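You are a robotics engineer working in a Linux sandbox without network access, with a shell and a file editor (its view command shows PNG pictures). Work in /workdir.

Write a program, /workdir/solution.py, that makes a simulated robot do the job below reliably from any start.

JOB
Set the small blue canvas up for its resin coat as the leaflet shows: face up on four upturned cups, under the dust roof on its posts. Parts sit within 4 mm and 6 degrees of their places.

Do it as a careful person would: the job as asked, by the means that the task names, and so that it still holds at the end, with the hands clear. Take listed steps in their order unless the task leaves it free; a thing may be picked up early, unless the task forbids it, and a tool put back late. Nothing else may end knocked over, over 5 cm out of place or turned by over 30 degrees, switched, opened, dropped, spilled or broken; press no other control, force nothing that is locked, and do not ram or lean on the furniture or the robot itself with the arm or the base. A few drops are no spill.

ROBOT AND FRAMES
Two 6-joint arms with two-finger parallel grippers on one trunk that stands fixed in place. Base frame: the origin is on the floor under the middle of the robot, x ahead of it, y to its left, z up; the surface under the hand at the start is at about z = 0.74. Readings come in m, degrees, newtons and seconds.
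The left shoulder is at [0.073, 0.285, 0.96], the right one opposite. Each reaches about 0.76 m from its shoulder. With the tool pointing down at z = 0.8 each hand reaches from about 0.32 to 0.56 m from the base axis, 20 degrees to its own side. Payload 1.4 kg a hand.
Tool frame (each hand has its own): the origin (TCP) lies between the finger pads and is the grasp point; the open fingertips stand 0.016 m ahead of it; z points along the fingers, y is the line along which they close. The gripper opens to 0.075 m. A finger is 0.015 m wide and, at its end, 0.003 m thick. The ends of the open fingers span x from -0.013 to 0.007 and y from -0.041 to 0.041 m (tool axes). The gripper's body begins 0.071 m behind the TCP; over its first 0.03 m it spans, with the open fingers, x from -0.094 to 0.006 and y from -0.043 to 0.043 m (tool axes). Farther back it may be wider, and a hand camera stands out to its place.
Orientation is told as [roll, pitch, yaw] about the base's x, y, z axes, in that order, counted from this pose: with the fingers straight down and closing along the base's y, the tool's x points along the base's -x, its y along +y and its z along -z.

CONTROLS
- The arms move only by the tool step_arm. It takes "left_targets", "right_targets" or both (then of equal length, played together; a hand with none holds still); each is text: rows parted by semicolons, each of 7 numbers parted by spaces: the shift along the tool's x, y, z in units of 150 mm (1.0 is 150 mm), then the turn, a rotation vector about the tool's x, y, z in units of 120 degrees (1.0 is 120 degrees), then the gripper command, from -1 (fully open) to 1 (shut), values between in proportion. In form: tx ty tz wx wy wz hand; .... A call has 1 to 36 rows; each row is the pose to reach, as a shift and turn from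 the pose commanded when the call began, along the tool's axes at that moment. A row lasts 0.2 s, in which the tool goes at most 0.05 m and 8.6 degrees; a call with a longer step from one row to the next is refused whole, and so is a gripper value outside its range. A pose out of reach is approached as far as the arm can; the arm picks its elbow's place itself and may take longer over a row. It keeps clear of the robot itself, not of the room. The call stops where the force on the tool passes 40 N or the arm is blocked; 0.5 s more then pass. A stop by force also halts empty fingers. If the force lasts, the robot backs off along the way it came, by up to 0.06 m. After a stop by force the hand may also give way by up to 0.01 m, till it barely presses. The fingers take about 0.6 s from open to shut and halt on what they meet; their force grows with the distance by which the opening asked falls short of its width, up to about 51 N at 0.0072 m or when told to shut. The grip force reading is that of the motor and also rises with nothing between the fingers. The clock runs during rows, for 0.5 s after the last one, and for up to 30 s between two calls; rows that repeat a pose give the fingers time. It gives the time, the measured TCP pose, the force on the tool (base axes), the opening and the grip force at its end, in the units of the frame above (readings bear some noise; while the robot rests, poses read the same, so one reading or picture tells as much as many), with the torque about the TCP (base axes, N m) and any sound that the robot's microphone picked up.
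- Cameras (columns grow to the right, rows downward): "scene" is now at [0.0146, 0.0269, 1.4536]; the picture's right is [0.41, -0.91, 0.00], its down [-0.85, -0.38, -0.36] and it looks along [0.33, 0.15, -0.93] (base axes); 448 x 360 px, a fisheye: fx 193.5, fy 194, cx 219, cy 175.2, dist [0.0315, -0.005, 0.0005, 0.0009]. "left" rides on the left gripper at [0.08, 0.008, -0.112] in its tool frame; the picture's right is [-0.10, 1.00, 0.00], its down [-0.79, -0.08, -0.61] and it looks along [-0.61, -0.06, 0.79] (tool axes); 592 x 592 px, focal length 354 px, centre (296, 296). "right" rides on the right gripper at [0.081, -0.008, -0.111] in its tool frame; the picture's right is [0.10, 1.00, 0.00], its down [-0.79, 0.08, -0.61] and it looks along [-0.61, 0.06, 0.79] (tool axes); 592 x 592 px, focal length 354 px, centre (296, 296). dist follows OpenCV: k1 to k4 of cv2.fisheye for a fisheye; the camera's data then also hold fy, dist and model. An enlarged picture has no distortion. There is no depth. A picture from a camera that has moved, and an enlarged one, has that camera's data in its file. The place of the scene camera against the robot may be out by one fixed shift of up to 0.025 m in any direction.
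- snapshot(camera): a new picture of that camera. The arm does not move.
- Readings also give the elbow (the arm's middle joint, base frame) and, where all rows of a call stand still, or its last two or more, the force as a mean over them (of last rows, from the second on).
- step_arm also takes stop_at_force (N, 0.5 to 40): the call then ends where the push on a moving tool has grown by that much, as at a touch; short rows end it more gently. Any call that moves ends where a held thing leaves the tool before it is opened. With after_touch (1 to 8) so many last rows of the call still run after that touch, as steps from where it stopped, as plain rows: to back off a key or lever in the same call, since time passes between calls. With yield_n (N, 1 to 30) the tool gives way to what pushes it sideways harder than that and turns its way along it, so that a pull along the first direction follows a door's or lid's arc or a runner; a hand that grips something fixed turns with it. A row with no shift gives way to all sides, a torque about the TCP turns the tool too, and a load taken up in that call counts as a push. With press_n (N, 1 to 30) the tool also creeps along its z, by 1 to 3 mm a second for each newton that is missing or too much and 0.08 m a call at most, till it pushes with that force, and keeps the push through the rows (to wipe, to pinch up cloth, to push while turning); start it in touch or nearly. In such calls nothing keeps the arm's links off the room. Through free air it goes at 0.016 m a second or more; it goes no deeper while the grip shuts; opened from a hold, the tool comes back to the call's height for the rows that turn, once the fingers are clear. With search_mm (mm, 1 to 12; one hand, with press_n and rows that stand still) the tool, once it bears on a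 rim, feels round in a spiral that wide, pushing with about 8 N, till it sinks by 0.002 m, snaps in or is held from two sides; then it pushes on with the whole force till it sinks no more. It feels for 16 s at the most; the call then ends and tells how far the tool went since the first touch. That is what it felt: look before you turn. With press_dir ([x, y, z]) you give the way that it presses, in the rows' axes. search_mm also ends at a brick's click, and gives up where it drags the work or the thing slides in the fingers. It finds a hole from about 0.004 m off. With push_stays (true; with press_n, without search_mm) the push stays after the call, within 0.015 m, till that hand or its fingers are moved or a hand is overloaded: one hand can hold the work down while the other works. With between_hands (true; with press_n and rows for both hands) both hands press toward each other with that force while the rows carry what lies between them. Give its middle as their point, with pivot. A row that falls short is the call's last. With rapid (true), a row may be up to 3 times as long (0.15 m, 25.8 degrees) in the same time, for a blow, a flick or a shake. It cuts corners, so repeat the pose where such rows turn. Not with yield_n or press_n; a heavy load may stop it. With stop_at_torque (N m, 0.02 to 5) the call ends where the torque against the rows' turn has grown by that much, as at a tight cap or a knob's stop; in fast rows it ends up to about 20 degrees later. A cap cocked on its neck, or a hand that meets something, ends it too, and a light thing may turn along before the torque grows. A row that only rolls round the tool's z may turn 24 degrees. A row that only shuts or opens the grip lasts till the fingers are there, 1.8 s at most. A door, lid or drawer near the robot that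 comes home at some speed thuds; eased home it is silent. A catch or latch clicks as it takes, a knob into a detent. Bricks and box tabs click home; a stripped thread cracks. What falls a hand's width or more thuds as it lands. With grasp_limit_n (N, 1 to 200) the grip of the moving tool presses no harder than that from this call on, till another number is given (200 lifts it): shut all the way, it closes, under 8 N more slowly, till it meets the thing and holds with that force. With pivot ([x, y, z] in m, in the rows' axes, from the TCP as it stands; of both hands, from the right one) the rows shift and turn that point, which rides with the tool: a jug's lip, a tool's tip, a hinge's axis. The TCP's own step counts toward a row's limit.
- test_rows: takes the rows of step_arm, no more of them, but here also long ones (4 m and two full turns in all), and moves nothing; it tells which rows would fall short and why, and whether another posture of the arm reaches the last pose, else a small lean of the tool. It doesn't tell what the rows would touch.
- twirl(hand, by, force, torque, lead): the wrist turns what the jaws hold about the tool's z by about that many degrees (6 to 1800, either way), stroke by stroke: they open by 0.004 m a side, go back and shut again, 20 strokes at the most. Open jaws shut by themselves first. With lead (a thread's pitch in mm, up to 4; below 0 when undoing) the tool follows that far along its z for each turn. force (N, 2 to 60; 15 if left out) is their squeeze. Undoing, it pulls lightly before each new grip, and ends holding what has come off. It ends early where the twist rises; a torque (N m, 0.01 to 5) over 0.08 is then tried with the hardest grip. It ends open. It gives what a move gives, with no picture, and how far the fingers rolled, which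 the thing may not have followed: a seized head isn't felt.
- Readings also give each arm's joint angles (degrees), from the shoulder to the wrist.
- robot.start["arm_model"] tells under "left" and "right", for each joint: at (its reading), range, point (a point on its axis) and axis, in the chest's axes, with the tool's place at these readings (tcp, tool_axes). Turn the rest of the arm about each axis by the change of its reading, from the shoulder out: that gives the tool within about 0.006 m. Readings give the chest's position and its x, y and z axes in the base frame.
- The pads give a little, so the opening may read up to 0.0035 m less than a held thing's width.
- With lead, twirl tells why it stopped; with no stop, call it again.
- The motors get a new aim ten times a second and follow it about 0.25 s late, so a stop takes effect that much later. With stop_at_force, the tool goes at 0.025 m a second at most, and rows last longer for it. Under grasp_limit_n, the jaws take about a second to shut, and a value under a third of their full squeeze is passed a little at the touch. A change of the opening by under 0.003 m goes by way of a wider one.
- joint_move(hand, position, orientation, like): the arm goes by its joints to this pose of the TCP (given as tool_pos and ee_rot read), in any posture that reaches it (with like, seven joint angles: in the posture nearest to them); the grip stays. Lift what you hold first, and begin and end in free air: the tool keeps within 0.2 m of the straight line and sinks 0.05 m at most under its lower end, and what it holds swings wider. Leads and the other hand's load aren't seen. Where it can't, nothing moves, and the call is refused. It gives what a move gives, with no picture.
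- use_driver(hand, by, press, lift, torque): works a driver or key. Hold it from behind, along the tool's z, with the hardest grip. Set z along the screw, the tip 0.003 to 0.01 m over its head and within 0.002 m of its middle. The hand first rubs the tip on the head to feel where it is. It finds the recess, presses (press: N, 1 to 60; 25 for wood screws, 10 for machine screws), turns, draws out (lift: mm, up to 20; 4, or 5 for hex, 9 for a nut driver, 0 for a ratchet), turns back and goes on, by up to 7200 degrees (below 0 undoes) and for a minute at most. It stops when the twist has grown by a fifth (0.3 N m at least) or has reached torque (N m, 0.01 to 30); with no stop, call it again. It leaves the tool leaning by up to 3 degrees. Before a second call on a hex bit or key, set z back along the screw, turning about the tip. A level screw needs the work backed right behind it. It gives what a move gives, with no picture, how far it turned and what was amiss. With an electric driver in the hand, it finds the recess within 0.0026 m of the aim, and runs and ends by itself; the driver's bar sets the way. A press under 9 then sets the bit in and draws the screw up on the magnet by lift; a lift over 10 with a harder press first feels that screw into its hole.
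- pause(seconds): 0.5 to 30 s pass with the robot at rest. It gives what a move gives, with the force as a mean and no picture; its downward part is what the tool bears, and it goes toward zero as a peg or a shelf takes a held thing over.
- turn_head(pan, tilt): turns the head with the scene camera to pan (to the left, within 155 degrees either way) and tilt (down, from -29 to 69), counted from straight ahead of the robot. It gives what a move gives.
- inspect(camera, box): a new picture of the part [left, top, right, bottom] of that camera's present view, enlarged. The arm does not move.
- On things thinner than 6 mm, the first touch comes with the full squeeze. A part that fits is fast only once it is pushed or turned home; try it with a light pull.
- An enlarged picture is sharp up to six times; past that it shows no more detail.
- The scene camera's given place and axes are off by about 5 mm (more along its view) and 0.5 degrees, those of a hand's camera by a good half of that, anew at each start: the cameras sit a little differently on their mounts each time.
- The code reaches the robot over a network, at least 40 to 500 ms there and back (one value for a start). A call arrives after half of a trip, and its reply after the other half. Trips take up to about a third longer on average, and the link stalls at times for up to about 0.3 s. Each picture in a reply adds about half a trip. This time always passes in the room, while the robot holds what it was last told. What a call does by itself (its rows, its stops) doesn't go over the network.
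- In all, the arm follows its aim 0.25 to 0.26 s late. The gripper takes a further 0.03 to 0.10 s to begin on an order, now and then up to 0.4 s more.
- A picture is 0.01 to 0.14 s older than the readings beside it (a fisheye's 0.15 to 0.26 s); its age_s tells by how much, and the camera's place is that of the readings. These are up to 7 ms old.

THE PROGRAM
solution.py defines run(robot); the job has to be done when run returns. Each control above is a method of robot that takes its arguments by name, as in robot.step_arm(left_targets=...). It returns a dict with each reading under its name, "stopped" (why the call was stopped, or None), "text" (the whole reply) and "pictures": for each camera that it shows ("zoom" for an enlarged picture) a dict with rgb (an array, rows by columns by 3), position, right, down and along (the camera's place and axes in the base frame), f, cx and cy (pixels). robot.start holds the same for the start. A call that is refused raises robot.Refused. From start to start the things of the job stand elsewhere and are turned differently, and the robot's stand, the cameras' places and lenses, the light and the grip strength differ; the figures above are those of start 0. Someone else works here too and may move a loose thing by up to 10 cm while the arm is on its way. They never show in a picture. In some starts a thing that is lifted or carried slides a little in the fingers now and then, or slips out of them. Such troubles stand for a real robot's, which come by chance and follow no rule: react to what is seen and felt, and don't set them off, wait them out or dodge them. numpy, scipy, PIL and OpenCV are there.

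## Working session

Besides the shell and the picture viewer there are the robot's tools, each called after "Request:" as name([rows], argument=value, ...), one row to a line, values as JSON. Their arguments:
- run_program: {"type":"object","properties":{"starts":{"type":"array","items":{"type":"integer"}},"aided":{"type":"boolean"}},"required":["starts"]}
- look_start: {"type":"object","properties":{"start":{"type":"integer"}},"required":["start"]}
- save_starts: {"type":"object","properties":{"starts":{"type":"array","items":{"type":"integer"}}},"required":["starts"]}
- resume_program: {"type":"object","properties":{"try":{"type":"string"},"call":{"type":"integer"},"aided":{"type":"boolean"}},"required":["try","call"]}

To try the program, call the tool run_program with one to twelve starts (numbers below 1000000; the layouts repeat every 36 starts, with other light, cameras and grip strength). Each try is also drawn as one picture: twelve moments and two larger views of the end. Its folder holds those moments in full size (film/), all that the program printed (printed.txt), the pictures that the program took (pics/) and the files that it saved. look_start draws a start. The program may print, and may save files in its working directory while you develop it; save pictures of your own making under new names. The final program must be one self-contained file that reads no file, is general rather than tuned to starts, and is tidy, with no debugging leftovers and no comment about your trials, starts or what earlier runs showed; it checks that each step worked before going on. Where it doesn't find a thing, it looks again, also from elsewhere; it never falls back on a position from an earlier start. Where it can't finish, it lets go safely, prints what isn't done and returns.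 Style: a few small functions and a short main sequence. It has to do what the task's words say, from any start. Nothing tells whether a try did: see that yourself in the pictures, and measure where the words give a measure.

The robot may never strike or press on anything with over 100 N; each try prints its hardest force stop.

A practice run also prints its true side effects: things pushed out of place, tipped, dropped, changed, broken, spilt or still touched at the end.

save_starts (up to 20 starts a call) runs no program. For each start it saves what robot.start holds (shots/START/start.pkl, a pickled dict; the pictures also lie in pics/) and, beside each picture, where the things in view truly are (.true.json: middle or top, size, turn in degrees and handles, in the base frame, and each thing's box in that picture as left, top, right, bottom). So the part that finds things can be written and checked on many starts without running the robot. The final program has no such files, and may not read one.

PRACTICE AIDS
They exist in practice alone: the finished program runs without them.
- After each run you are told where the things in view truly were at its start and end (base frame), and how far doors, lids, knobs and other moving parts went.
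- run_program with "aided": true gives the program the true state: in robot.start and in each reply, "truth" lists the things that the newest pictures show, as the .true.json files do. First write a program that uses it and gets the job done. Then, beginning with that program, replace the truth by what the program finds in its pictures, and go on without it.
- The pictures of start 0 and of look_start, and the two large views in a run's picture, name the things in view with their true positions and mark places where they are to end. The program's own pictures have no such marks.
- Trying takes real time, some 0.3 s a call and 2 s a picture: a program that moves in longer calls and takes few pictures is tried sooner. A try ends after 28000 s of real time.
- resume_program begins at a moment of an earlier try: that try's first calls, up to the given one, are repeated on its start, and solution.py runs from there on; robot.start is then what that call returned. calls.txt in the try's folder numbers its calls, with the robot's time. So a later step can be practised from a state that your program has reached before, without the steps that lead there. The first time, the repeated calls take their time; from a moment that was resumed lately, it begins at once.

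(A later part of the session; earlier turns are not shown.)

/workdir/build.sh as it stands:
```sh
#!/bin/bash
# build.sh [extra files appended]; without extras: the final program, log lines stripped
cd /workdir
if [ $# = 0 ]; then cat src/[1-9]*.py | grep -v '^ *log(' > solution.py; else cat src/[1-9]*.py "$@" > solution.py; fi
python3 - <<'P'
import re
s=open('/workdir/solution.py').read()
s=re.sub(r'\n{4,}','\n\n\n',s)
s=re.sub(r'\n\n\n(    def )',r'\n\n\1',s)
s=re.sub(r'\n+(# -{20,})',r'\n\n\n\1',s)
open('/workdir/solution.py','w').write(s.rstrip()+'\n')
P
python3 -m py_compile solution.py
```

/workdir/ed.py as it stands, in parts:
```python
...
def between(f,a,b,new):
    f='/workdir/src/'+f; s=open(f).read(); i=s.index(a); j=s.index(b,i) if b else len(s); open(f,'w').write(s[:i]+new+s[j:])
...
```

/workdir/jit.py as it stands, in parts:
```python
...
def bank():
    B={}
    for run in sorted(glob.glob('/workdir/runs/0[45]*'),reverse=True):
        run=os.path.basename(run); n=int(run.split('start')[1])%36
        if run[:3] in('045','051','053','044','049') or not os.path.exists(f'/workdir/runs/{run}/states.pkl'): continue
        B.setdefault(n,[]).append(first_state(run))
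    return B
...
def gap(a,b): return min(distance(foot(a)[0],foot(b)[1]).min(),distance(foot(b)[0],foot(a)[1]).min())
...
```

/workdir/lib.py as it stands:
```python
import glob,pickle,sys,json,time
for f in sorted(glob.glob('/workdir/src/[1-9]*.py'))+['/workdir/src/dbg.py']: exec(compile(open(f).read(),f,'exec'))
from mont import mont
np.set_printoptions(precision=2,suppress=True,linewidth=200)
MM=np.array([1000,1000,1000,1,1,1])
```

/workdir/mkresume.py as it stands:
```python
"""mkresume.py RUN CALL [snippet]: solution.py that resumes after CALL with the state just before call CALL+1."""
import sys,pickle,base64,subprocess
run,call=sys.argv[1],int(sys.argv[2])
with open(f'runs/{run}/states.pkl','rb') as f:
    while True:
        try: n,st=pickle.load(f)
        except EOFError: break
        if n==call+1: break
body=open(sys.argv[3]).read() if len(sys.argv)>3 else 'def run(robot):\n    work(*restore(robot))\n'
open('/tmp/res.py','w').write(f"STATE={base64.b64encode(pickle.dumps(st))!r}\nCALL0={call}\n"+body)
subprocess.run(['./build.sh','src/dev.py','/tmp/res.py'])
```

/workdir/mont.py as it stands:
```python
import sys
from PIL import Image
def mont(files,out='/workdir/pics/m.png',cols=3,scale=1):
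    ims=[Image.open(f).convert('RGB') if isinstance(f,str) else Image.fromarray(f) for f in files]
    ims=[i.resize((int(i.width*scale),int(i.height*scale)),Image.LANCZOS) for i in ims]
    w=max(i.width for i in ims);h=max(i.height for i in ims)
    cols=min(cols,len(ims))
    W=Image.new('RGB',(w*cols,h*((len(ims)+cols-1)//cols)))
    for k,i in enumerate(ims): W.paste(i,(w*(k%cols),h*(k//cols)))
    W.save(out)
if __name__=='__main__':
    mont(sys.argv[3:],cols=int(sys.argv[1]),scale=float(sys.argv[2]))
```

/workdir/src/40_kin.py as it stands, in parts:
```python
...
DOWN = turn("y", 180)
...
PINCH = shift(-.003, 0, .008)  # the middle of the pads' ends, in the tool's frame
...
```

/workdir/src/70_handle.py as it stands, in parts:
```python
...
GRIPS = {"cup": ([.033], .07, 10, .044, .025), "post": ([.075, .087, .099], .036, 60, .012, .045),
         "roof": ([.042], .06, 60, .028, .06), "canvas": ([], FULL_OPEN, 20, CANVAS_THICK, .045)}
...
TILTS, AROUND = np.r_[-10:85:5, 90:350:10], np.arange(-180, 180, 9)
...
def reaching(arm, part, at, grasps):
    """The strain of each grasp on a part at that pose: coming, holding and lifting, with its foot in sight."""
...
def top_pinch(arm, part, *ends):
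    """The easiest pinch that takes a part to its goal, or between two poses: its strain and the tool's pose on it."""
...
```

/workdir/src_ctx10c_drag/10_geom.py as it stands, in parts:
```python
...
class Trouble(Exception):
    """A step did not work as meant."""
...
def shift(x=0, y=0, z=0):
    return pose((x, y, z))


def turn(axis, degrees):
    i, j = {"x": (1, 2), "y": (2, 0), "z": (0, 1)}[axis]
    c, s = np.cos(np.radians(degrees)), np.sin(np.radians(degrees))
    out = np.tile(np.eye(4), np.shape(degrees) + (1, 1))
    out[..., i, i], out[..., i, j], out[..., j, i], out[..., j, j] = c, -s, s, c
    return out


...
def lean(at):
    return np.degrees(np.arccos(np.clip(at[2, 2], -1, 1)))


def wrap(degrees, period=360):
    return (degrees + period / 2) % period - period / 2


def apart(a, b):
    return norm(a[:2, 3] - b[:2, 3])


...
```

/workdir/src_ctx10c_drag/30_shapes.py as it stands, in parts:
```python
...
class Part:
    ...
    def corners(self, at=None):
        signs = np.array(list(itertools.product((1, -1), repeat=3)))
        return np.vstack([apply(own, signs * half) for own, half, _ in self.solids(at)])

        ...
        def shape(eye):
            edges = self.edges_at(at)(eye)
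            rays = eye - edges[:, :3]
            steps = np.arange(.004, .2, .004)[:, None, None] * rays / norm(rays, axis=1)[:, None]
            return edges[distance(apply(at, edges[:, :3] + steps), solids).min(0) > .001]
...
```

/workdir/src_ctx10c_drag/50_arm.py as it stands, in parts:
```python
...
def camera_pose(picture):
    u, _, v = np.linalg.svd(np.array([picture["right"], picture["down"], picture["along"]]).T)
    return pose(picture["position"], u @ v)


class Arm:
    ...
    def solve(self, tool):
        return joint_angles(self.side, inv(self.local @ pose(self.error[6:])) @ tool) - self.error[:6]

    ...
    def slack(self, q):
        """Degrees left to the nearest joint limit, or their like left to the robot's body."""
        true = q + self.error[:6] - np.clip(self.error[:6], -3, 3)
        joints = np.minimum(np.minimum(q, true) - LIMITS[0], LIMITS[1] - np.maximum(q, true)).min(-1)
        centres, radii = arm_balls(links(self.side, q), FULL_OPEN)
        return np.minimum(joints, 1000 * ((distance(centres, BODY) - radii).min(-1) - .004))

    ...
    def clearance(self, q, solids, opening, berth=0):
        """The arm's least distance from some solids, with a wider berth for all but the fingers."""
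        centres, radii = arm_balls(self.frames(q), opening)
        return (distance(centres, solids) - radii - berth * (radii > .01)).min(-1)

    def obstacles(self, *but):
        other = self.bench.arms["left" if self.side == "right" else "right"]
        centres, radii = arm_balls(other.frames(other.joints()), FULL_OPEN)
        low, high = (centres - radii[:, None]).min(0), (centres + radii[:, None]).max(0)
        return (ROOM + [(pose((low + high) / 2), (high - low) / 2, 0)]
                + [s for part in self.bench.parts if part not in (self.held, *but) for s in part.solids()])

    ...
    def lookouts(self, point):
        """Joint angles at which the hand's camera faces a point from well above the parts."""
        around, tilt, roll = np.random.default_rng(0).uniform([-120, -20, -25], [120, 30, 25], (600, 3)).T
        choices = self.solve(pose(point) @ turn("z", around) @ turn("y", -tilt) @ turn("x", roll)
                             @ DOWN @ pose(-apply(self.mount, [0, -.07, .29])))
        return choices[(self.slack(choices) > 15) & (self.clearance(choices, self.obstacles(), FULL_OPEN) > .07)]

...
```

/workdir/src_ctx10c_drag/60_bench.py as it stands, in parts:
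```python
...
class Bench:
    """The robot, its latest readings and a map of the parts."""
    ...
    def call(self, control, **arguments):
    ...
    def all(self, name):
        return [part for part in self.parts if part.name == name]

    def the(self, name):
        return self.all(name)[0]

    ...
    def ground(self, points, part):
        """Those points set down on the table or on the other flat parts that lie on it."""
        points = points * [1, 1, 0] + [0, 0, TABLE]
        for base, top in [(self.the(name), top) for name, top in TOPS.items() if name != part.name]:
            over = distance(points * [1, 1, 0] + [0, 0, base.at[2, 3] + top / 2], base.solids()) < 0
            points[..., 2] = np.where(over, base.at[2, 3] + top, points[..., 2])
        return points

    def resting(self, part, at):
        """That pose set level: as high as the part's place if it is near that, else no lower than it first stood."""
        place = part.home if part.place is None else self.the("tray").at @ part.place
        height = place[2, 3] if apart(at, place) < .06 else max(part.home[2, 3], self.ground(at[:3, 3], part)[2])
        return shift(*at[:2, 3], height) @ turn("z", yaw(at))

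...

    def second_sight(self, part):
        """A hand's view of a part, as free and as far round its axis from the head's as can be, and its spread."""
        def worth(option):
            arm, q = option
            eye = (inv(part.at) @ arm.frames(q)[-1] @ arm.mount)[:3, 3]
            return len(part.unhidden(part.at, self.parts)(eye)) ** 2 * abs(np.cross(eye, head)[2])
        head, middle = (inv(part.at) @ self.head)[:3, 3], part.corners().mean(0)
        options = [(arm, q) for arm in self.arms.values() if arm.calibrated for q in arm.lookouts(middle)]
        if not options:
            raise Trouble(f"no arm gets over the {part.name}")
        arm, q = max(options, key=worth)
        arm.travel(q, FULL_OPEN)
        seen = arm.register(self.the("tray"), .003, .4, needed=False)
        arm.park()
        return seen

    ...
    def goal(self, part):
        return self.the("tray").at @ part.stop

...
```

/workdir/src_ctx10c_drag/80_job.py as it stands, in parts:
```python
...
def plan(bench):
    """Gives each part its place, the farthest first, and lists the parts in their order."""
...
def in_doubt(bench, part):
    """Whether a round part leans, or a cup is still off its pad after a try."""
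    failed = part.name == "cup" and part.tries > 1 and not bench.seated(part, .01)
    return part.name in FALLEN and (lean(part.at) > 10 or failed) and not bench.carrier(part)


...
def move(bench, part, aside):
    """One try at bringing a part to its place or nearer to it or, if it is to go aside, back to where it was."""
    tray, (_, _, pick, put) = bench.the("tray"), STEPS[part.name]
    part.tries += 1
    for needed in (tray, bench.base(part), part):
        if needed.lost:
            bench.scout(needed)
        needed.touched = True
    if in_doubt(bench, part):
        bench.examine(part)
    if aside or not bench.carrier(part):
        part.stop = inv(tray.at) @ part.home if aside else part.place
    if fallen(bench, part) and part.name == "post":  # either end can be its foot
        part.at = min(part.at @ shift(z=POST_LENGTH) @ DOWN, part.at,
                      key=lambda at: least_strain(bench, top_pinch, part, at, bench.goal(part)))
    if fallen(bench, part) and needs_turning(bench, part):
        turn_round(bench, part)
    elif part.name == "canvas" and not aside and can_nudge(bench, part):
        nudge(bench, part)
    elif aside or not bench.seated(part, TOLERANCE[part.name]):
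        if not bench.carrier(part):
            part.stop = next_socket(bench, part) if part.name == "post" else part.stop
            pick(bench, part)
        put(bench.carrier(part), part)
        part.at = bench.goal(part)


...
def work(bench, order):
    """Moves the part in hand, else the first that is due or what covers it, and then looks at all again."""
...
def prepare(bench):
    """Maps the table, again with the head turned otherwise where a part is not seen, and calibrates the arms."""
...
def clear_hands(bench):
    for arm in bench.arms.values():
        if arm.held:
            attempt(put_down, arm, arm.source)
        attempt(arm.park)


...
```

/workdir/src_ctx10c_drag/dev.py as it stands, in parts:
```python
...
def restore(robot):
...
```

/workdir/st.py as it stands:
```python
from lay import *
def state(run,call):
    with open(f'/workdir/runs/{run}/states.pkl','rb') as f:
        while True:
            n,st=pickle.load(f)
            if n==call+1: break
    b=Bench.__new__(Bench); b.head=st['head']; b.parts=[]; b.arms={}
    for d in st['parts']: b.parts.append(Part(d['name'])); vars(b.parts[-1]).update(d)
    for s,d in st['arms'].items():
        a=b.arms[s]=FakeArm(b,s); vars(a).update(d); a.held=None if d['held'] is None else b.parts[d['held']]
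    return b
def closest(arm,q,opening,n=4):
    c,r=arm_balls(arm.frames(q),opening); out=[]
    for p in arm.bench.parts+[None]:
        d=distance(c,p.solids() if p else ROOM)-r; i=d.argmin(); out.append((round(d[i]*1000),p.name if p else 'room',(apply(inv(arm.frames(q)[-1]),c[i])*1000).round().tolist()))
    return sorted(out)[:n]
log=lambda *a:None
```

View /workdir/pics/m.png

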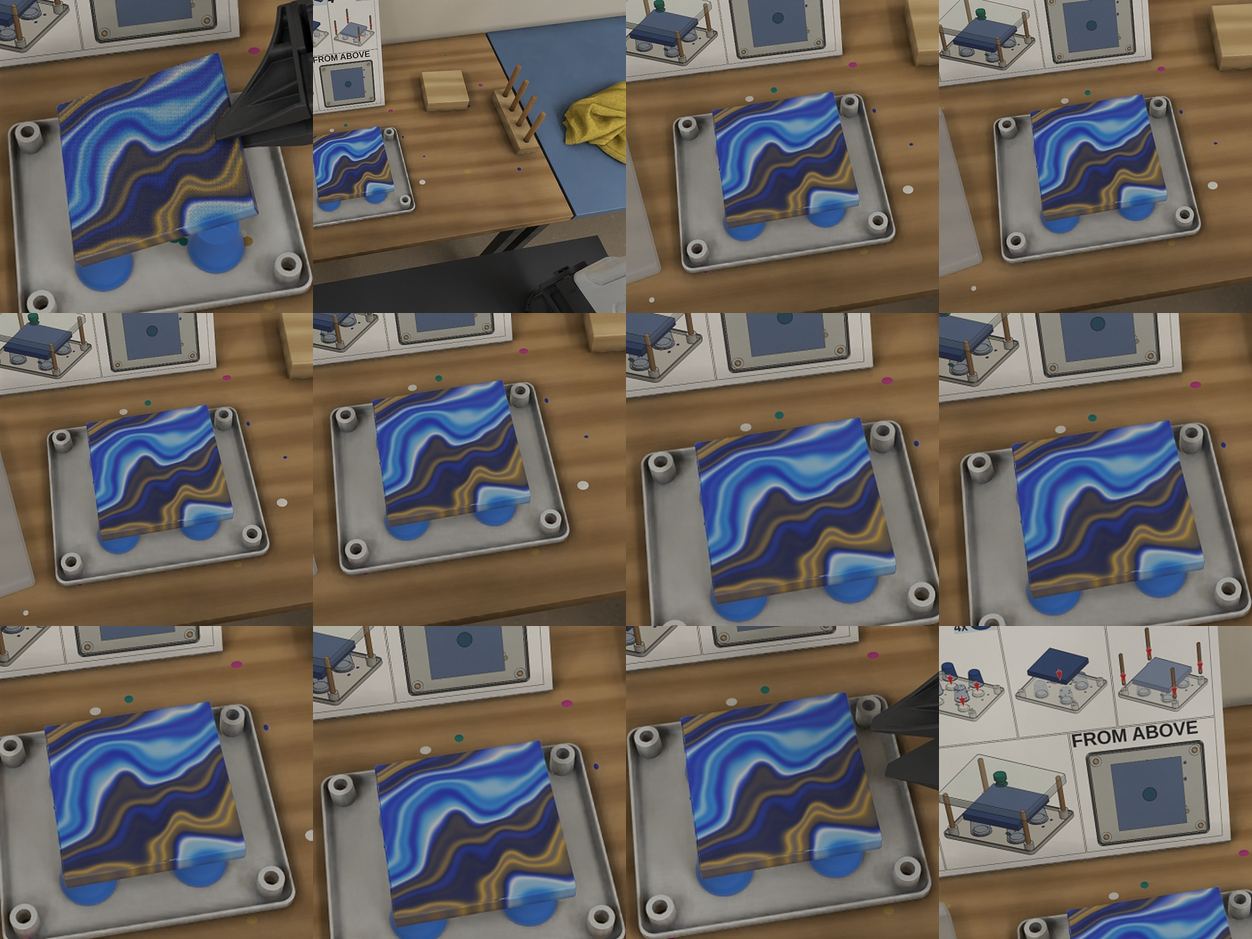

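```bash
cd /workdir; cat runs/057_start24/pics/234_zoom.json; echo; cat > /tmp/aim.py <<'E'
import sys; sys.path.insert(0,'/workdir')
from lib import *
run=sys.argv[1]
for f in sorted(glob.glob(f'/workdir/runs/{run}/pics/*_zoom.json')):
    n=int(f.split('/')[-1][:3])
    if not int(sys.argv[2])<=n<=int(sys.argv[3]): continue
    d=json.load(open(f)); im=cv2.imread(f[:-4]+'png'); h,w=im.shape[:2]
    if d['position'][2]<1.3: continue
    at=camera_pose(d); r=at[:3,:3]@[(w/2-d['cx'])/d['f'],(h/2-d['cy'])/d['f'],1]; p=at[:3,3]+r*(.755-at[2,3])/r[2]
    print(f"{n}:({p[0]*1000:.0f},{p[1]*1000:.0f}) f{d['f']:.0f}",end='  ')
E
python3 /tmp/aim.py 057_start24 0 266
```

```text
{"position": [0.0367, -0.0145, 1.4677], "right": [-0.1725, -0.985, 0.0], "down": [-0.8355, 0.1463, -0.5296], "along": [0.5217, -0.0914, -0.8482], "f": 941.1, "cx": 267.9, "cy": 186.5, "age_s": 0.161}
9:(427,-662) f482  10:(442,432) f470  11:(425,36) f532  12:(415,-308) f537  13:(461,-82) f970  15:(462,-80) f1032  16:(637,-331) f1215  17:(641,-329) f1204  18:(406,236) f959  20:(496,-457) f1128  21:(452,-326) f1221  23:(279,-318) f1131  24:(253,-195) f1196  25:(312,-495) f1007  36:(427,-662) f482  37:(439,432) f474  38:(423,36) f536  39:(415,-308) f537  40:(462,-80) f1032  41:(461,-82) f970  42:(637,-331) f1215  43:(637,-331) f1215  44:(465,-493) f1077  45:(517,-496) f1097  46:(568,-499) f1084  47:(619,-500) f1103  60:(407,-41) f1007  73:(407,-41) f1007  87:(484,14) f1270  91:(476,15) f1289  98:(427,-662) f482  99:(439,432) f474  100:(423,36) f536  101:(415,-308) f537  102:(407,-41) f1007  103:(403,-43) f925  104:(637,-331) f1215  105:(637,-331) f1215  106:(476,15) f1289  107:(476,15) f1289  120:(485,-89) f1289  124:(479,-87) f1292  130:(427,-662) f482  131:(439,432) f474  132:(423,36) f536  133:(415,-308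) f537  134:(404,-41) f1007  135:(403,-43) f925  136:(637,-331) f1215  137:(637,-331) f1215  138:(477,-87) f1292  139:(477,-89) f1294  152:(376,17) f1254  155:(371,17) f1252  161:(427,-662) f482  162:(439,432) f474  163:(423,36) f536  164:(415,-308) f537  165:(404,-41) f1007  166:(403,-43) f925  167:(637,-331) f1215  168:(637,-331) f1215  169:(371,17) f1252  170:(371,17) f1252  183:(375,-87) f1273  186:(371,-86) f1270  192:(427,-662) f482  193:(439,432) f474  194:(423,36) f536  195:(415,-308) f537  196:(404,-41) f1007  197:(403,-43) f925  198:(637,-331) f1215  199:(637,-331) f1215  200:(370,-88) f1280  201:(370,-88) f1280  204:(641,-329) f1204  214:(488,-55) f1289  221:(483,-49) f1287  224:(465,-49) f1287  230:(427,-662) f482  231:(439,432) f474  232:(423,36) f536  233:(415,-308) f537  234:(444,-47) f941  235:(441,-46) f878  236:(444,-47) f941  237:(414,-67) f1012  238:(484,-45) f1287  239:(484,-45) f1230  240:(449,-62) f1289  241:(494,-53) f1287  251:(441,-52) f1287  256:(427,-662) f482  257:(439,432) f474  258:(423,36) f536  259:(415,-308) f537  260:(698,-16) f1186  261:(695,-17) f1104  262:(436,-44) f951  263:(407,-68) f1024  264:(441,-54) f1282  265:(438,-54) f1282  266:(478,15) f1273  
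```

```bash
cd /workdir; cat > /tmp/e.py <<'E'
import sys; sys.path.insert(0,'/workdir'); from ed import *
sub(B,'''        place = part.home if part.place is None else self.the("tray").at @ part.place
        height = place[2, 3] if apart(at, place) < .06 else max(part.home[2, 3], self.ground(at[:3, 3], part)[2])
''','''        height = part.home[2, 3]
        if part.place is not None:
            place = self.the("tray").at @ part.place
            height = place[2, 3] if apart(at, place) < .06 else max(height, self.ground(at[:3, 3], part)[2])
''')
E
python3 /tmp/e.py; cat jit.py | head -60; cat jit2.py
```

```text
from st import *
import os
def first_state(run):
    with open(f'/workdir/runs/{run}/states.pkl','rb') as f:
        while True:
            n,st=pickle.load(f)
            if any(p['place'] is not None for p in st['parts']): return state(run,n-1)
def bank():
    B={}
    for run in sorted(glob.glob('/workdir/runs/0[45]*'),reverse=True):
        run=os.path.basename(run); n=int(run.split('start')[1])%36
        if run[:3] in('045','051','053','044','049') or not os.path.exists(f'/workdir/runs/{run}/states.pkl'): continue
        B.setdefault(n,[]).append(first_state(run))
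    return B
def foot(p):
    at,half,r=p.solids()[-1 if p.name=='leaflet' else 0]
    e=ring(max(r,.001),0,ANY,half=half[:2]-max(r,.001))[:,:3]; return apply(at,e)*[1,1,0],[(shift(z=-at[2,3])@at,half+[0,0,1],r)]
def gap(a,b): return min(distance(foot(a)[0],foot(b)[1]).min(),distance(foot(b)[0],foot(a)[1]).min())
if __name__=='__main__':
    B=bank()
    for n in sorted(B):
        b=B[n][0]; P=[p for p in b.parts if p.name not in('post','block')]
        g=sorted((round(gap(x,y)*1000),x.name[:4]+'-'+y.name[:4]) for x,y in itertools.combinations(P,2))[:3]
        f=lambda p:f"({p.at[0,3]*100:.0f},{p.at[1,3]*100:.0f}|{wrap(yaw(p.at)+90,p.period):.0f})"
        print(n,len(B[n]),*[nm[0]+f(b.the(nm)) for nm in('tray','canvas','holder','roof')],*[f'{a}:{c}' for c,a in g])
import os; os.environ['OMP_NUM_THREADS']=os.environ['OPENBLAS_NUM_THREADS']='1'
from jit import *
import lib; lib.log=lambda *a:None
B=bank(); ALL=[b for v in B.values() for b in v]
def sample_bench(seed):
    rng=np.random.default_rng(seed); b=copy.deepcopy(B[seed%24][0]); src=ALL[rng.integers(len(ALL))]
    for s in SIDES:
        if src.arms[s].calibrated: b.arms[s].error[:6]=src.arms[s].error[:6]
        b.arms[s].aim=b.arms[s].rest; b.arms[s].local=pose()
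    P=[p for p in b.parts if p.name not in('post','block')]
    G=shift(*rng.uniform(-1,1,2)*[.008,.02])
    for p in b.parts: p.at=G@p.at
    for p in P*2:
        for _ in range(10):
            old=p.at; p.at=shift(*rng.uniform(-1,1,2)*(.04 if p.name=='cup' else .011))@old@turn('z',rng.uniform(-5,5))
            if all(gap(p,o)>.016 for o in P if o is not p) and p.at[0,3]>min(b.the('tray').at[0,3]-.16,old[0,3]) and p.at[0,3]>.22: break
            p.at=old
    b.the('block').at=b.the('canvas').at@shift(z=-BLOCK_TOP)
    for p,s in zip(b.all('post'),b.slots()): p.at=s
    for p in b.parts: p.home=p.at
    for a in b.arms.values(): a.calibrated=len(a.lookouts(b.the('tray').at[:3,3]))>=4
    return b
def dry(b):
    out=[]
    for p in plan(b):
        for hop in range(2):
            p.stop=next_socket(b,p) if p.name=='post' else p.place
            w=ways(b,edge_pinch if p.name=='canvas' else top_pinch,p)[0]
            out.append((p.name[:2]+(w[1].side[0] if w[1:] else '!'),round(w[0])))
            p.at=b.goal(p)
            if p.stop is p.place: break
        if p.name=='canvas':
            S=[]
            for a in range(0,360,90):
                p.at=shift(*apply(turn('z',a),[-.008,0,0]))@b.goal(p); S.append(round(least_strain(b,edge_push,p)))
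            p.at=b.goal(p); out.append(('n'+str(S).replace(' ',''),0))
    return out
if __name__=='__main__':
    for seed in range(int(sys.argv[1]),int(sys.argv[2])):
        o=dry(sample_bench(seed)); print(seed,seed%24,max(s for _,s in o),*[f'{a}{s}' for a,s in o],flush=True)
```

Request:
save_starts(starts=[24,25,26,27,28,29])

```text
shots/24: start.pkl, pics/000_scene.true.json, pics/000_right.true.json, pics/000_left.true.json
shots/25: start.pkl, pics/000_scene.true.json, pics/000_right.true.json, pics/000_left.true.json
shots/26: start.pkl, pics/000_scene.true.json, pics/000_right.true.json, pics/000_left.true.json
shots/27: start.pkl, pics/000_scene.true.json, pics/000_right.true.json, pics/000_left.true.json
shots/28: start.pkl, pics/000_scene.true.json, pics/000_right.true.json, pics/000_left.true.json
shots/29: start.pkl, pics/000_scene.true.json, pics/000_right.true.json, pics/000_left.true.json
```

```bash
cd /workdir; cat st.py; cat > /tmp/prep.py <<'E'
def run(robot):
    bench = Bench(robot); prepare(bench); plan(bench)
    for _ in range(3): bench.call("pause", seconds=.5)
E
./build.sh src/dev.py /tmp/prep.py; python3 - <<'E'
import sys; sys.path.insert(0,'/workdir')
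from jit import *
B=bank()
for n in sorted(B):
    b=B[n][0]
    c=max(b.all('cup'),key=lambda p:norm(p.at[:2,3]-[.06,-.3]))
    d=norm(c.at[:2,3]-[.06,-.3])
    if d>.5: print(n,c.at[:2,3]*1000,round(d,3),'canvas',b.the('canvas').at[:2,3]*1000,'leaf',b.the('leaflet').at[:2,3]*1000)
E
```

```text
from lay import *
def state(run,call):
    with open(f'/workdir/runs/{run}/states.pkl','rb') as f:
        while True:
            n,st=pickle.load(f)
            if n==call+1: break
    b=Bench.__new__(Bench); b.head=st['head']; b.parts=[]; b.arms={}
    for d in st['parts']: b.parts.append(Part(d['name'])); vars(b.parts[-1]).update(d)
    for s,d in st['arms'].items():
        a=b.arms[s]=FakeArm(b,s); vars(a).update(d); a.held=None if d['held'] is None else b.parts[d['held']]
    return b
def closest(arm,q,opening,n=4):
    c,r=arm_balls(arm.frames(q),opening); out=[]
    for p in arm.bench.parts+[None]:
        d=distance(c,p.solids() if p else ROOM)-r; i=d.argmin(); out.append((round(d[i]*1000),p.name if p else 'room',(apply(inv(arm.frames(q)[-1]),c[i])*1000).round().tolist()))
    return sorted(out)[:n]
log=lambda *a:None
4 [ 638.99 -321.83] 0.579 canvas [ 410.29 -180.21] leaf [625.89  95.13]
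6 [ 692.45 -290.84] 0.633 canvas [ 560.13 -233.47] leaf [743.87  95.77]
8 [ 727.15 -333.47] 0.668 canvas [ 555.37 -361.95] leaf [740.75 -30.41]
11 [ 705.69 -246.01] 0.648 canvas [ 579.58 -238.6 ] leaf [772.73  61.6 ]
14 [ 648.81 -339.08] 0.59 canvas [ 522.13 -282.95] leaf [692.06  29.22]
```

Request:
run_program(starts=[29], aided=true)

```text
start 29: the program ran to its end; ended at 93 s after 44 calls; force stops 0; side effects: none; picture: runs/059_start29/film.png
truly, at the start (base frame, m): drip tray middle [0.413, -0.055, 0.753], turned 99.0 degrees; riser cup middle [0.279, -0.259, 0.762], turned 0.0 degrees; riser cup middle [0.354, -0.328, 0.762], turned 155.0 degrees; riser cup middle [0.33, -0.428, 0.762], turned -71.0 degrees; riser cup middle [0.731, -0.35, 0.762], turned 180.0 degrees; small blue canvas middle [0.495, -0.302, 0.784], turned -94.0 degrees; roof post middle [0.403, -0.426, 0.804], turned -91.0 degrees; roof post middle [0.447, -0.426, 0.804], turned -91.0 degrees; roof post middle [0.491, -0.427, 0.804], turned -91.0 degrees; roof post middle [0.535, -0.427, 0.804], turned -91.0 degrees; dust roof middle [0.45, 0.227, 0.766], turned -90.0 degrees; yellow t-shirt middle [0.443, -0.681, 0.766], its own corners (two of the hem, then the upper outer ends) [[0.461, -0.689, 0.741], [0.427, -0.631, 0.741], [0.405, -0.594, 0.745], [0.509, -0.754, 0.741]], the middle of its top edge [0.442, -0.566, 0.741], 24% lying open; post holder middle [0.469, -0.427, 0.753], turned -91.0 degrees; canvas block middle [0.495, -0.302, 0.757], turned -94.0 degrees; coating leaflet middle [0.685, 0.057, 0.873], turned -86.0 degrees
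truly, at the end (base frame, m): drip tray middle [0.413, -0.055, 0.753], turned 99.0 degrees; riser cup middle [0.279, -0.259, 0.762], turned 0.0 degrees; riser cup middle [0.354, -0.328, 0.762], turned 155.0 degrees; riser cup middle [0.731, -0.35, 0.762], turned 180.0 degrees; small blue canvas middle [0.495, -0.302, 0.784], turned -94.0 degrees; roof post middle [0.403, -0.426, 0.804], turned -91.0 degrees; roof post middle [0.447, -0.426, 0.804], turned -91.0 degrees; roof post middle [0.491, -0.427, 0.804], turned -91.0 degrees; roof post middle [0.535, -0.427, 0.804], turned -91.0 degrees; dust roof middle [0.45, 0.227, 0.766], turned -90.0 degrees; brown carton back bottom flap middle [0.322, 0.765, 0.751], turned to 0.0 degrees (shut 90.0, open 0.0); red tape gun middle [0.445, 0.489, 0.769], turned 10.0 degrees; yellow t-shirt middle [0.443, -0.681, 0.766], its own corners (two of the hem, then the upper outer ends) [[0.461, -0.689, 0.741], [0.427, -0.631, 0.741], [0.405, -0.594, 0.745], [0.509, -0.754, 0.741]], the middle of its top edge [0.442, -0.566, 0.741], 24% lying open; brown carton back wall middle [0.411, 0.765, 0.751], turned to 178.0 degrees (shut 90.0, open 0.0)
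truly, parts that move: brown carton back bottom flap turns from 90 (shut) to 0 (open) degrees: 0 at the start, 0 to 0 on the way, 0 at the end; brown carton back wall turns from 90 (shut) to 0 (open) degrees: 178 at the start, 178 to 178 on the way, 178 at the end; brown carton right bottom flap turns from 90 (shut) to 0 (open) degrees: -0 at the start, -0 to -0 on the way, -0 at the end; brown carton right wall turns from 90 (shut) to 0 (open) degrees: 2 at the start, 2 to 2 on the way, 2 at the end
```

```bash
cd /workdir; cat > /tmp/far2.py <<'E'
import sys; sys.path.insert(0,'/workdir')
from st import *
b=state('059_start29',42); a=b.arms['right']; p=plan(b)[0]
print(a.error*np.r_[[1]*6,[1000]*3], p.at[:3,3]*1000, b.the('canvas').at[:3,3]*1000)
def table(p,dx=0):
  at=shift(dx)@p.at
  for bank in (0,10,20,30,45):
    res=[]
    for h in (.033,.038):
      for tilt in range(-85,90,5):
        for s in {bank,-bank}:
          ar=np.arange(-180,180,3)
          T=at@shift(z=h)@turn('z',ar)@turn('x',s)@turn('y',-tilt)@DOWN@inv(PINCH)
          q=a.solve(T); sl=a.slack(q); cl=a.clearance(q,a.obstacles(p),.07)
          sc=np.minimum(sl,cl*1000); i=sc.argmax()
          res.append((round(sc[i],1),h,tilt,s,int(ar[i]),round(sl[i],1),round(cl[i]*1000,1),q[i].round().tolist()))
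    res.sort(reverse=True)
    print(dx,bank,'pos',*[r for r in res if r[2]>=0][0]); print(dx,bank,'neg',*[r for r in res if r[2]<0][0])
for dx in (0,.02): table(p,dx)
E
python3 /tmp/far2.py
```

```text
[ 0.05 -0.24 -0.05 -5.07 -0.85  3.34 -3.17  3.13  1.51] [ 752.25 -351.4   740.  ] [ 514.89 -303.77  775.  ]
0 0 pos 0.6 0.038 60 0 -36 6.3 0.6 [2.0, 84.0, 30.0, 17.0, -31.0, -25.0]
0 0 neg -17.5 0.038 -50 0 129 -17.5 19.9 [7.0, 95.0, 7.0, 52.0, -39.0, 131.0]
0 10 pos 12.3 0.038 55 -10 24 15.0 12.3 [-8.0, 79.0, 39.0, 15.0, 21.0, 24.0]
0 10 neg -13.4 0.038 -45 -10 129 -13.4 19.7 [5.0, 94.0, 11.0, 46.0, -30.0, 127.0]
0 20 pos 15.2 0.038 50 -20 27 16.1 15.2 [-6.0, 78.0, 40.0, 16.0, 14.0, 32.0]
0 20 neg -6.6 0.038 -45 -20 126 -6.6 -2.7 [5.0, 91.0, 21.0, 32.0, -28.0, 120.0]
0 30 pos 10.7 0.038 45 30 -57 13.7 10.7 [-2.0, 79.0, 38.0, 20.0, -22.0, -61.0]
0 30 neg 2.5 0.038 -35 -30 120 2.5 6.5 [3.0, 84.0, 32.0, 28.0, -18.0, 111.0]
0 45 pos 7.0 0.038 0 45 -111 9.1 7.0 [-5.0, 76.0, 46.0, 20.0, -10.0, -105.0]
0 45 neg 7.1 0.038 -25 45 -117 9.1 7.1 [-11.0, 77.0, 49.0, 11.0, 14.0, -105.0]
0.02 0 pos 0.6 0.038 60 0 -21 5.9 0.6 [-1.0, 85.0, 30.0, 12.0, -17.0, -14.0]
0.02 0 neg -20.9 0.038 -55 0 129 -20.9 29.4 [7.0, 96.0, 3.0, 49.0, -43.0, 134.0]
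0.02 10 pos 0.8 0.038 60 10 -33 3.6 0.8 [-0.0, 86.0, 28.0, 14.0, -23.0, -29.0]
0.02 10 neg -16.7 0.038 -55 -10 129 -16.7 18.7 [6.0, 97.0, 7.0, 38.0, -39.0, 130.0]
0.02 20 pos 10.4 0.038 55 20 -24 10.4 13.4 [-5.0, 82.0, 34.0, 11.0, -4.0, -30.0]
0.02 20 neg -12.7 0.038 -45 -20 132 -12.7 4.3 [4.0, 95.0, 12.0, 35.0, -23.0, 126.0]
0.02 30 pos 10.6 0.038 50 30 -36 10.7 10.6 [-5.0, 82.0, 35.0, 13.0, -6.0, -45.0]
0.02 30 neg -5.7 0.038 -40 -30 129 -5.7 -1.6 [2.0, 88.0, 28.0, 23.0, -16.0, 119.0]
0.02 45 pos 5.4 0.038 30 45 -78 6.7 5.4 [-3.0, 84.0, 31.0, 21.0, -18.0, -82.0]
0.02 45 neg 7.1 0.038 -25 -45 111 10.1 7.1 [1.0, 84.0, 34.0, 18.0, -10.0, 101.0]
```

```bash
cd /workdir; cat > /tmp/e.py <<'E'
import sys; sys.path.insert(0,'/workdir'); from ed import *
between(H,'TILTS, AROUND = ','def reaching','''TILTS, AROUND = np.r_[-10:85:5, 90:350:10], np.arange(-180, 180, 9)
# Height, tilt and bank of pinches on a far cup; the bank lifts the hand's camera over what stands before it.
BANKED = list(itertools.product([.038], range(40, 65, 5), (-20, -10, 10, 20)))


def pinches(part):
    """Tool poses on a round part, by kind (height, tilt and bank) and by side, and how unhandy each kind is."""
    upright = lean(part.at) < 20
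    kinds = list(itertools.product(GRIPS[part.name][0], TILTS[TILTS < 70] if upright else TILTS, [0]))
    kinds += BANKED * bool(upright and part.name == "cup")
    grasps = np.array([shift(z=height) @ turn("z", AROUND) @ turn("x", bank) @ turn("y", -tilt) @ DOWN @ inv(PINCH)
                       for height, tilt, bank in kinds])
    heights, tilts, banks = np.transpose(kinds)
    return grasps, np.minimum(wrap(tilts) ** 2 / 900, 4) + 20 * heights + .3 * abs(banks)


''')
E
cat ed.py; python3 /tmp/e.py; grep -n "^def reaching" -B3 -A2 src/70_handle.py
cat > /tmp/far3.py <<'E'
import sys; sys.path.insert(0,'/workdir')
from jit import *
B=bank()
def rep(tag,b,dx=0):
    p=plan(b)[0]; a=b.arms['right']; c=b.the('canvas'); p.at=shift(dx)@p.at
    d=norm(p.at[:2,3]-a.error[6:8]-[.06,-.3]); t=time.time()
    s,g=top_pinch(a,p); G,U=pinches(p); k,i=np.argwhere((abs(G-g)<1e-9).all((2,3)))[0]
    n=len(G)-len(BANKED); q=a.solve(p.at@g)
    print(tag,'reach',round(d,3),'gap',round(gap(p,c)*1000),'strain',round(s,1),BANKED[k-n] if k>=n else TILTS[k],AROUND[i],'here',round(reaching(a,p,p.at,g[None])[0],1),'there',round(reaching(a,p,b.goal(p),G[k]).min(),1),q.round(),closest(a,q,.07,3)[1:],round(time.time()-t,1))
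for n in (4,6,8,11,14,29):
    for dx in (0,.02,.04): rep(f'L{n}',copy.deepcopy(B[n][0]),dx)
E
python3 /tmp/far3.py
```

```text
def sub(f,a,b):
    f='/workdir/src/'+f; s=open(f).read(); assert s.count(a)>=1,(f,a); open(f,'w').write(s.replace(a,b))
def between(f,a,b,new):
    f='/workdir/src/'+f; s=open(f).read(); i=s.index(a); j=s.index(b,i) if b else len(s); open(f,'w').write(s[:i]+new+s[j:])
V,S,K,A,B,H,J='20_vision.py 30_shapes.py 40_kin.py 50_arm.py 60_bench.py 70_handle.py 80_job.py'.split()
47-    return grasps, np.minimum(wrap(tilts) ** 2 / 900, 4) + 20 * heights + .3 * abs(banks)
48-
49-
50:def reaching(arm, part, at, grasps):
51-    """The strain of each grasp on a part at that pose: coming, holding and lifting, with its foot in sight."""
52-    _, opening, _, _, lift = GRIPS[part.name]
L4 reach 0.587 gap 145 strain 2.6 40 9 here 0.1 there 0.0 [-6. 56. 75.  7. 11. 12.] [(21, 'room', [2.0, 32.0, 10.0]), (24, 'post', [87.0, 0.0, -121.0])] 0.2
L4 reach 0.607 gap 164 strain 3.1 40 9 here 0.6 there 0.0 [-6. 60. 66. 12. 11. 12.] [(21, 'room', [2.0, 32.0, 10.0]), (37, 'holder', [87.0, -0.0, -121.0])] 0.1
L4 reach 0.627 gap 183 strain 3.6 45 9 here 0.6 there 0.1 [-6. 62. 65.  6. 12. 11.] [(21, 'room', [2.0, 32.0, 10.0]), (39, 'holder', [87.0, 0.0, -121.0])] 0.1
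L6 reach 0.614 gap 32 strain 21.9 35 -36 here 19.3 there 0.6 [  4.  75.  33.  40. -22. -34.] [(8, 'canvas', [0.0, -43.0, -35.0]), (21, 'room', [2.0, 32.0, 10.0])] 0.1
L6 reach 0.634 gap 52 strain 15.0 35 0 here 12.4 there 0.6 [-0. 75. 35. 32. -0.  1.] [(10, 'canvas', [87.0, 0.0, -121.0]), (21, 'room', [2.0, 32.0, 10.0])] 0.1
L6 reach 0.654 gap 72 strain 18.1 (0.038, 40, -20) 54 here 6.6 there 2.9 [-3. 72. 43. 23. 23. 57.] [(15, 'canvas', [2.0, 52.0, -66.0]), (16, 'post', [87.0, 0.0, -121.0])] 0.1
L8 reach 0.653 gap 73 strain 10.5 (0.038, 45, 10) -36 here 4.3 there 0.1 [  2.  70.  49.  17. -19. -28.] [(15, 'canvas', [87.0, -0.0, -121.0]), (21, 'leaflet', [2.0, 52.0, -66.0])] 0.4
L8 reach 0.673 gap 93 strain 20.3 (0.038, 45, 10) -36 here 14.2 there 0.1 [  1.  80.  29.  27. -19. -28.] [(13, 'canvas', [87.0, 0.0, -121.0]), (14, 'leaflet', [87.0, 0.0, -121.0])] 0.6
L8 reach 0.693 gap 113 strain 43.8 (0.038, 45, 20) -36 here 31.8 there 3.1 [ -1.  81.  29.  22. -12. -32.] [(3, 'leaflet', [87.0, 0.0, -121.0]), (11, 'canvas', [87.0, 0.0, -121.0])] 0.5
L11 reach 0.628 gap 26 strain 26.1 35 0 here 24.0 there 0.0 [ 5. 72. 42. 32. -1. -2.] [(10, 'canvas', [87.0, 0.0, -121.0]), (21, 'room', [2.0, 32.0, 10.0])] 0.3
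L11 reach 0.648 gap 46 strain 21.2 (0.038, 40, 20) -54 here 9.7 there 2.9 [  8.  71.  45.  28. -25. -59.] [(2, 'canvas', [1.0, -51.0, -55.0]), (16, 'room', [2.0, -32.0, 10.0])] 0.2
L11 reach 0.668 gap 66 strain 22.8 (0.038, 45, 20) -54 here 10.8 there 3.1 [  9.  79.  32.  31. -30. -58.] [(7, 'canvas', [1.0, -51.0, -55.0]), (15, 'room', [2.0, -32.0, 10.0])] 0.1
L14 reach 0.613 gap 21 strain 23.6 30 0 here 21.8 there 0.1 [-4. 74. 35. 41.  3. -2.] [(12, 'post', [-21.0, -52.0, -66.0]), (17, 'holder', [2.0, -32.0, 10.0])] 0.1
L14 reach 0.633 gap 41 strain 22.5 35 -18 here 20.4 there 0.0 [ -2.  77.  32.  38.  -9. -19.] [(10, 'canvas', [87.0, 0.0, -121.0]), (21, 'room', [2.0, 32.0, 10.0])] 0.1
L14 reach 0.653 gap 60 strain 30.3 (0.038, 40, -20) 18 here 18.9 there 2.9 [-1. 69. 52. 16. -1. 22.] [(4, 'canvas', [87.0, 0.0, -121.0]), (9, 'post', [87.0, 0.0, -121.0])] 0.1
L29 reach 0.698 gap 139 strain 28.8 (0.038, 50, 20) -45 here 16.0 there 3.2 [ -1.  81.  33.  22. -21. -46.] [(15, 'room', [2.0, -32.0, 10.0]), (20, 'canvas', [87.0, -0.0, -121.0])] 0.1
L29 reach 0.717 gap 159 strain 65.5 (0.038, 55, 20) -36 here 47.3 there 8.2 [ -2.  85.  29.  16. -16. -39.] [(14, 'room', [87.0, 0.0, -121.0]), (28, 'canvas', [87.0, 0.0, -121.0])] 0.2
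L29 reach 0.737 gap 179 strain 224.2 65 0 here 137.8 there 81.7 [-5. 89. 28.  4.  6. -1.] [(2, 'cup', [2.0, 32.0, 10.0]), (34, 'canvas', [87.0, 0.0, -121.0])] 0.1
```

```bash
cd /workdir; cat > /tmp/e.py <<'E'
import sys; sys.path.insert(0,'/workdir'); from ed import *
sub(B,'''        options = [(arm, q) for arm in self.arms.values() if arm.calibrated for q in arm.lookouts(middle)]
        if not options:
            raise Trouble(f"no arm gets over the {part.name}")
        arm, q = max(options, key=worth)
''','''        arm, q = max(self.lookouts(part), key=worth)
''')
sub(B,'''        head, middle = (inv(part.at) @ self.head)[:3, 3], part.corners().mean(0)
''','''        head = (inv(part.at) @ self.head)[:3, 3]
''')
sub(B,'''    def second_sight(self, part):''','''    def lookouts(self, part):
        middle = part.corners().mean(0)
        return [(arm, q) for arm in self.arms.values() if arm.calibrated for q in arm.lookouts(middle)]

    def second_sight(self, part):''')
sub(J,'''    if in_doubt(bench, part):
''','''    if in_doubt(bench, part) and bench.lookouts(part):
''')
E
python3 /tmp/e.py; cat /tmp/cups.py; cat > /tmp/one.py <<'E'
def run(robot):
    b, _ = restore(robot); order = plan(b)
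    work(b, order[:1]); clear_hands(b)
E
python3 mkresume.py 059_start29 42 /tmp/one.py; cat sl.sh
```

```text
def run(robot):
    b, order = restore(robot); order = order[:4]; work(b, order); print('LEFT', [p.name for p in undone(b, order)])
#!/bin/bash
# sl.sh RUN A B [grep-pattern]
awk -F'[][ ]' -v a=$2 -v b=$3 '$2>=a && $2<=b' /workdir/runs/$1/log.txt | grep -v "refit tray\|learn" | grep "${4:-.}" | sed 's/  */ /g; s/\[ /[/g; s/ \]/]/g; s/\([0-9][0-9][0-9]\)\.[0-9]*/\1/g; s/ [0-9]*s\]/]/; s/relocate\/refit/rr/' | cut -c1-${W:-150}
```

Request:
resume_program(try="059_start29", call=42, aided=true)

```text
start 29: the program ran to its end; ended at 349 s after 194 calls; force stops 0; side effects: none; picture: runs/060_start29/film.png
truly, at the start (base frame, m): drip tray middle [0.413, -0.055, 0.753], turned 99.0 degrees; riser cup middle [0.279, -0.259, 0.762], turned 0.0 degrees; riser cup middle [0.354, -0.328, 0.762], turned 155.0 degrees; riser cup middle [0.33, -0.428, 0.762], turned -71.0 degrees; riser cup middle [0.731, -0.35, 0.762], turned 180.0 degrees; small blue canvas middle [0.495, -0.302, 0.784], turned -94.0 degrees; roof post middle [0.403, -0.426, 0.804], turned -91.0 degrees; roof post middle [0.447, -0.426, 0.804], turned -91.0 degrees; roof post middle [0.491, -0.427, 0.804], turned -91.0 degrees; roof post middle [0.535, -0.427, 0.804], turned -91.0 degrees; dust roof middle [0.45, 0.227, 0.766], turned -90.0 degrees; yellow t-shirt middle [0.443, -0.681, 0.766], its own corners (two of the hem, then the upper outer ends) [[0.461, -0.689, 0.741], [0.427, -0.631, 0.741], [0.405, -0.594, 0.745], [0.509, -0.754, 0.741]], the middle of its top edge [0.442, -0.566, 0.741], 24% lying open; post holder middle [0.469, -0.427, 0.753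], turned -91.0 degrees; canvas block middle [0.495, -0.302, 0.757], turned -94.0 degrees; coating leaflet middle [0.685, 0.057, 0.873], turned -86.0 degrees
truly, at the end (base frame, m): drip tray middle [0.413, -0.055, 0.753], turned 99.0 degrees; riser cup middle [0.754, -0.378, 0.762], turned -166.0 degrees; small blue canvas middle [0.451, -0.309, 0.784], turned -67.0 degrees; roof post middle [0.403, -0.426, 0.804], turned -91.0 degrees; roof post middle [0.447, -0.426, 0.804], turned -91.0 degrees; roof post middle [0.491, -0.427, 0.804], turned -91.0 degrees; roof post middle [0.535, -0.427, 0.804], turned -91.0 degrees; dust roof middle [0.45, 0.227, 0.766], turned -90.0 degrees; brown carton right bottom flap middle [0.326, 0.73, 0.744], turned to -0.0 degrees (shut 90.0, open 0.0); brown carton back bottom flap middle [0.322, 0.765, 0.751], turned to 0.0 degrees (shut 90.0, open 0.0); yellow t-shirt middle [0.443, -0.681, 0.766], its own corners (two of the hem, then the upper outer ends) [[0.461, -0.689, 0.741], [0.427, -0.631, 0.741], [0.405, -0.594, 0.745], [0.509, -0.754, 0.741]], the middle of its top edge [0.442, -0.566, 0.741], 24% lying open; brown carton right wall middle [0.411, 0.73, 0.744], turned to 2.0 degrees (shut 90.0, open 0.0); red tape gun middle [0.445, 0.489, 0.769], turned 10.0 degrees; brown carton back wall middle [0.411, 0.765, 0.751], turned to 178.0 degrees (shut 90.0, open 0.0)
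truly, parts that move: brown carton back bottom flap turns from 90 (shut) to 0 (open) degrees: 0 at the start, 0 to 0 on the way, 0 at the end; brown carton back wall turns from 90 (shut) to 0 (open) degrees: 178 at the start, 178 to 178 on the way, 178 at the end; brown carton right bottom flap turns from 90 (shut) to 0 (open) degrees: -0 at the start, -0 to -0 on the way, -0 at the end; brown carton right wall turns from 90 (shut) to 0 (open) degrees: 2 at the start, 2 to 2 on the way, 2 at the end
Trouble: the right arm stopped: stopped in row 4 (right hand): the held thing left the tool; the commanded pose is now the measured one
Trouble: the fingers missed the cup
Trouble: the right arm cannot reach there
Trouble: the right arm cannot reach there
Trouble: the right arm cannot reach there
Trouble: the right arm cannot reach there
Trouble: the right arm cannot reach there
Trouble: the right arm cannot reach there
Trouble: the right arm cannot reach there
Trouble: the right arm cannot reach there
```

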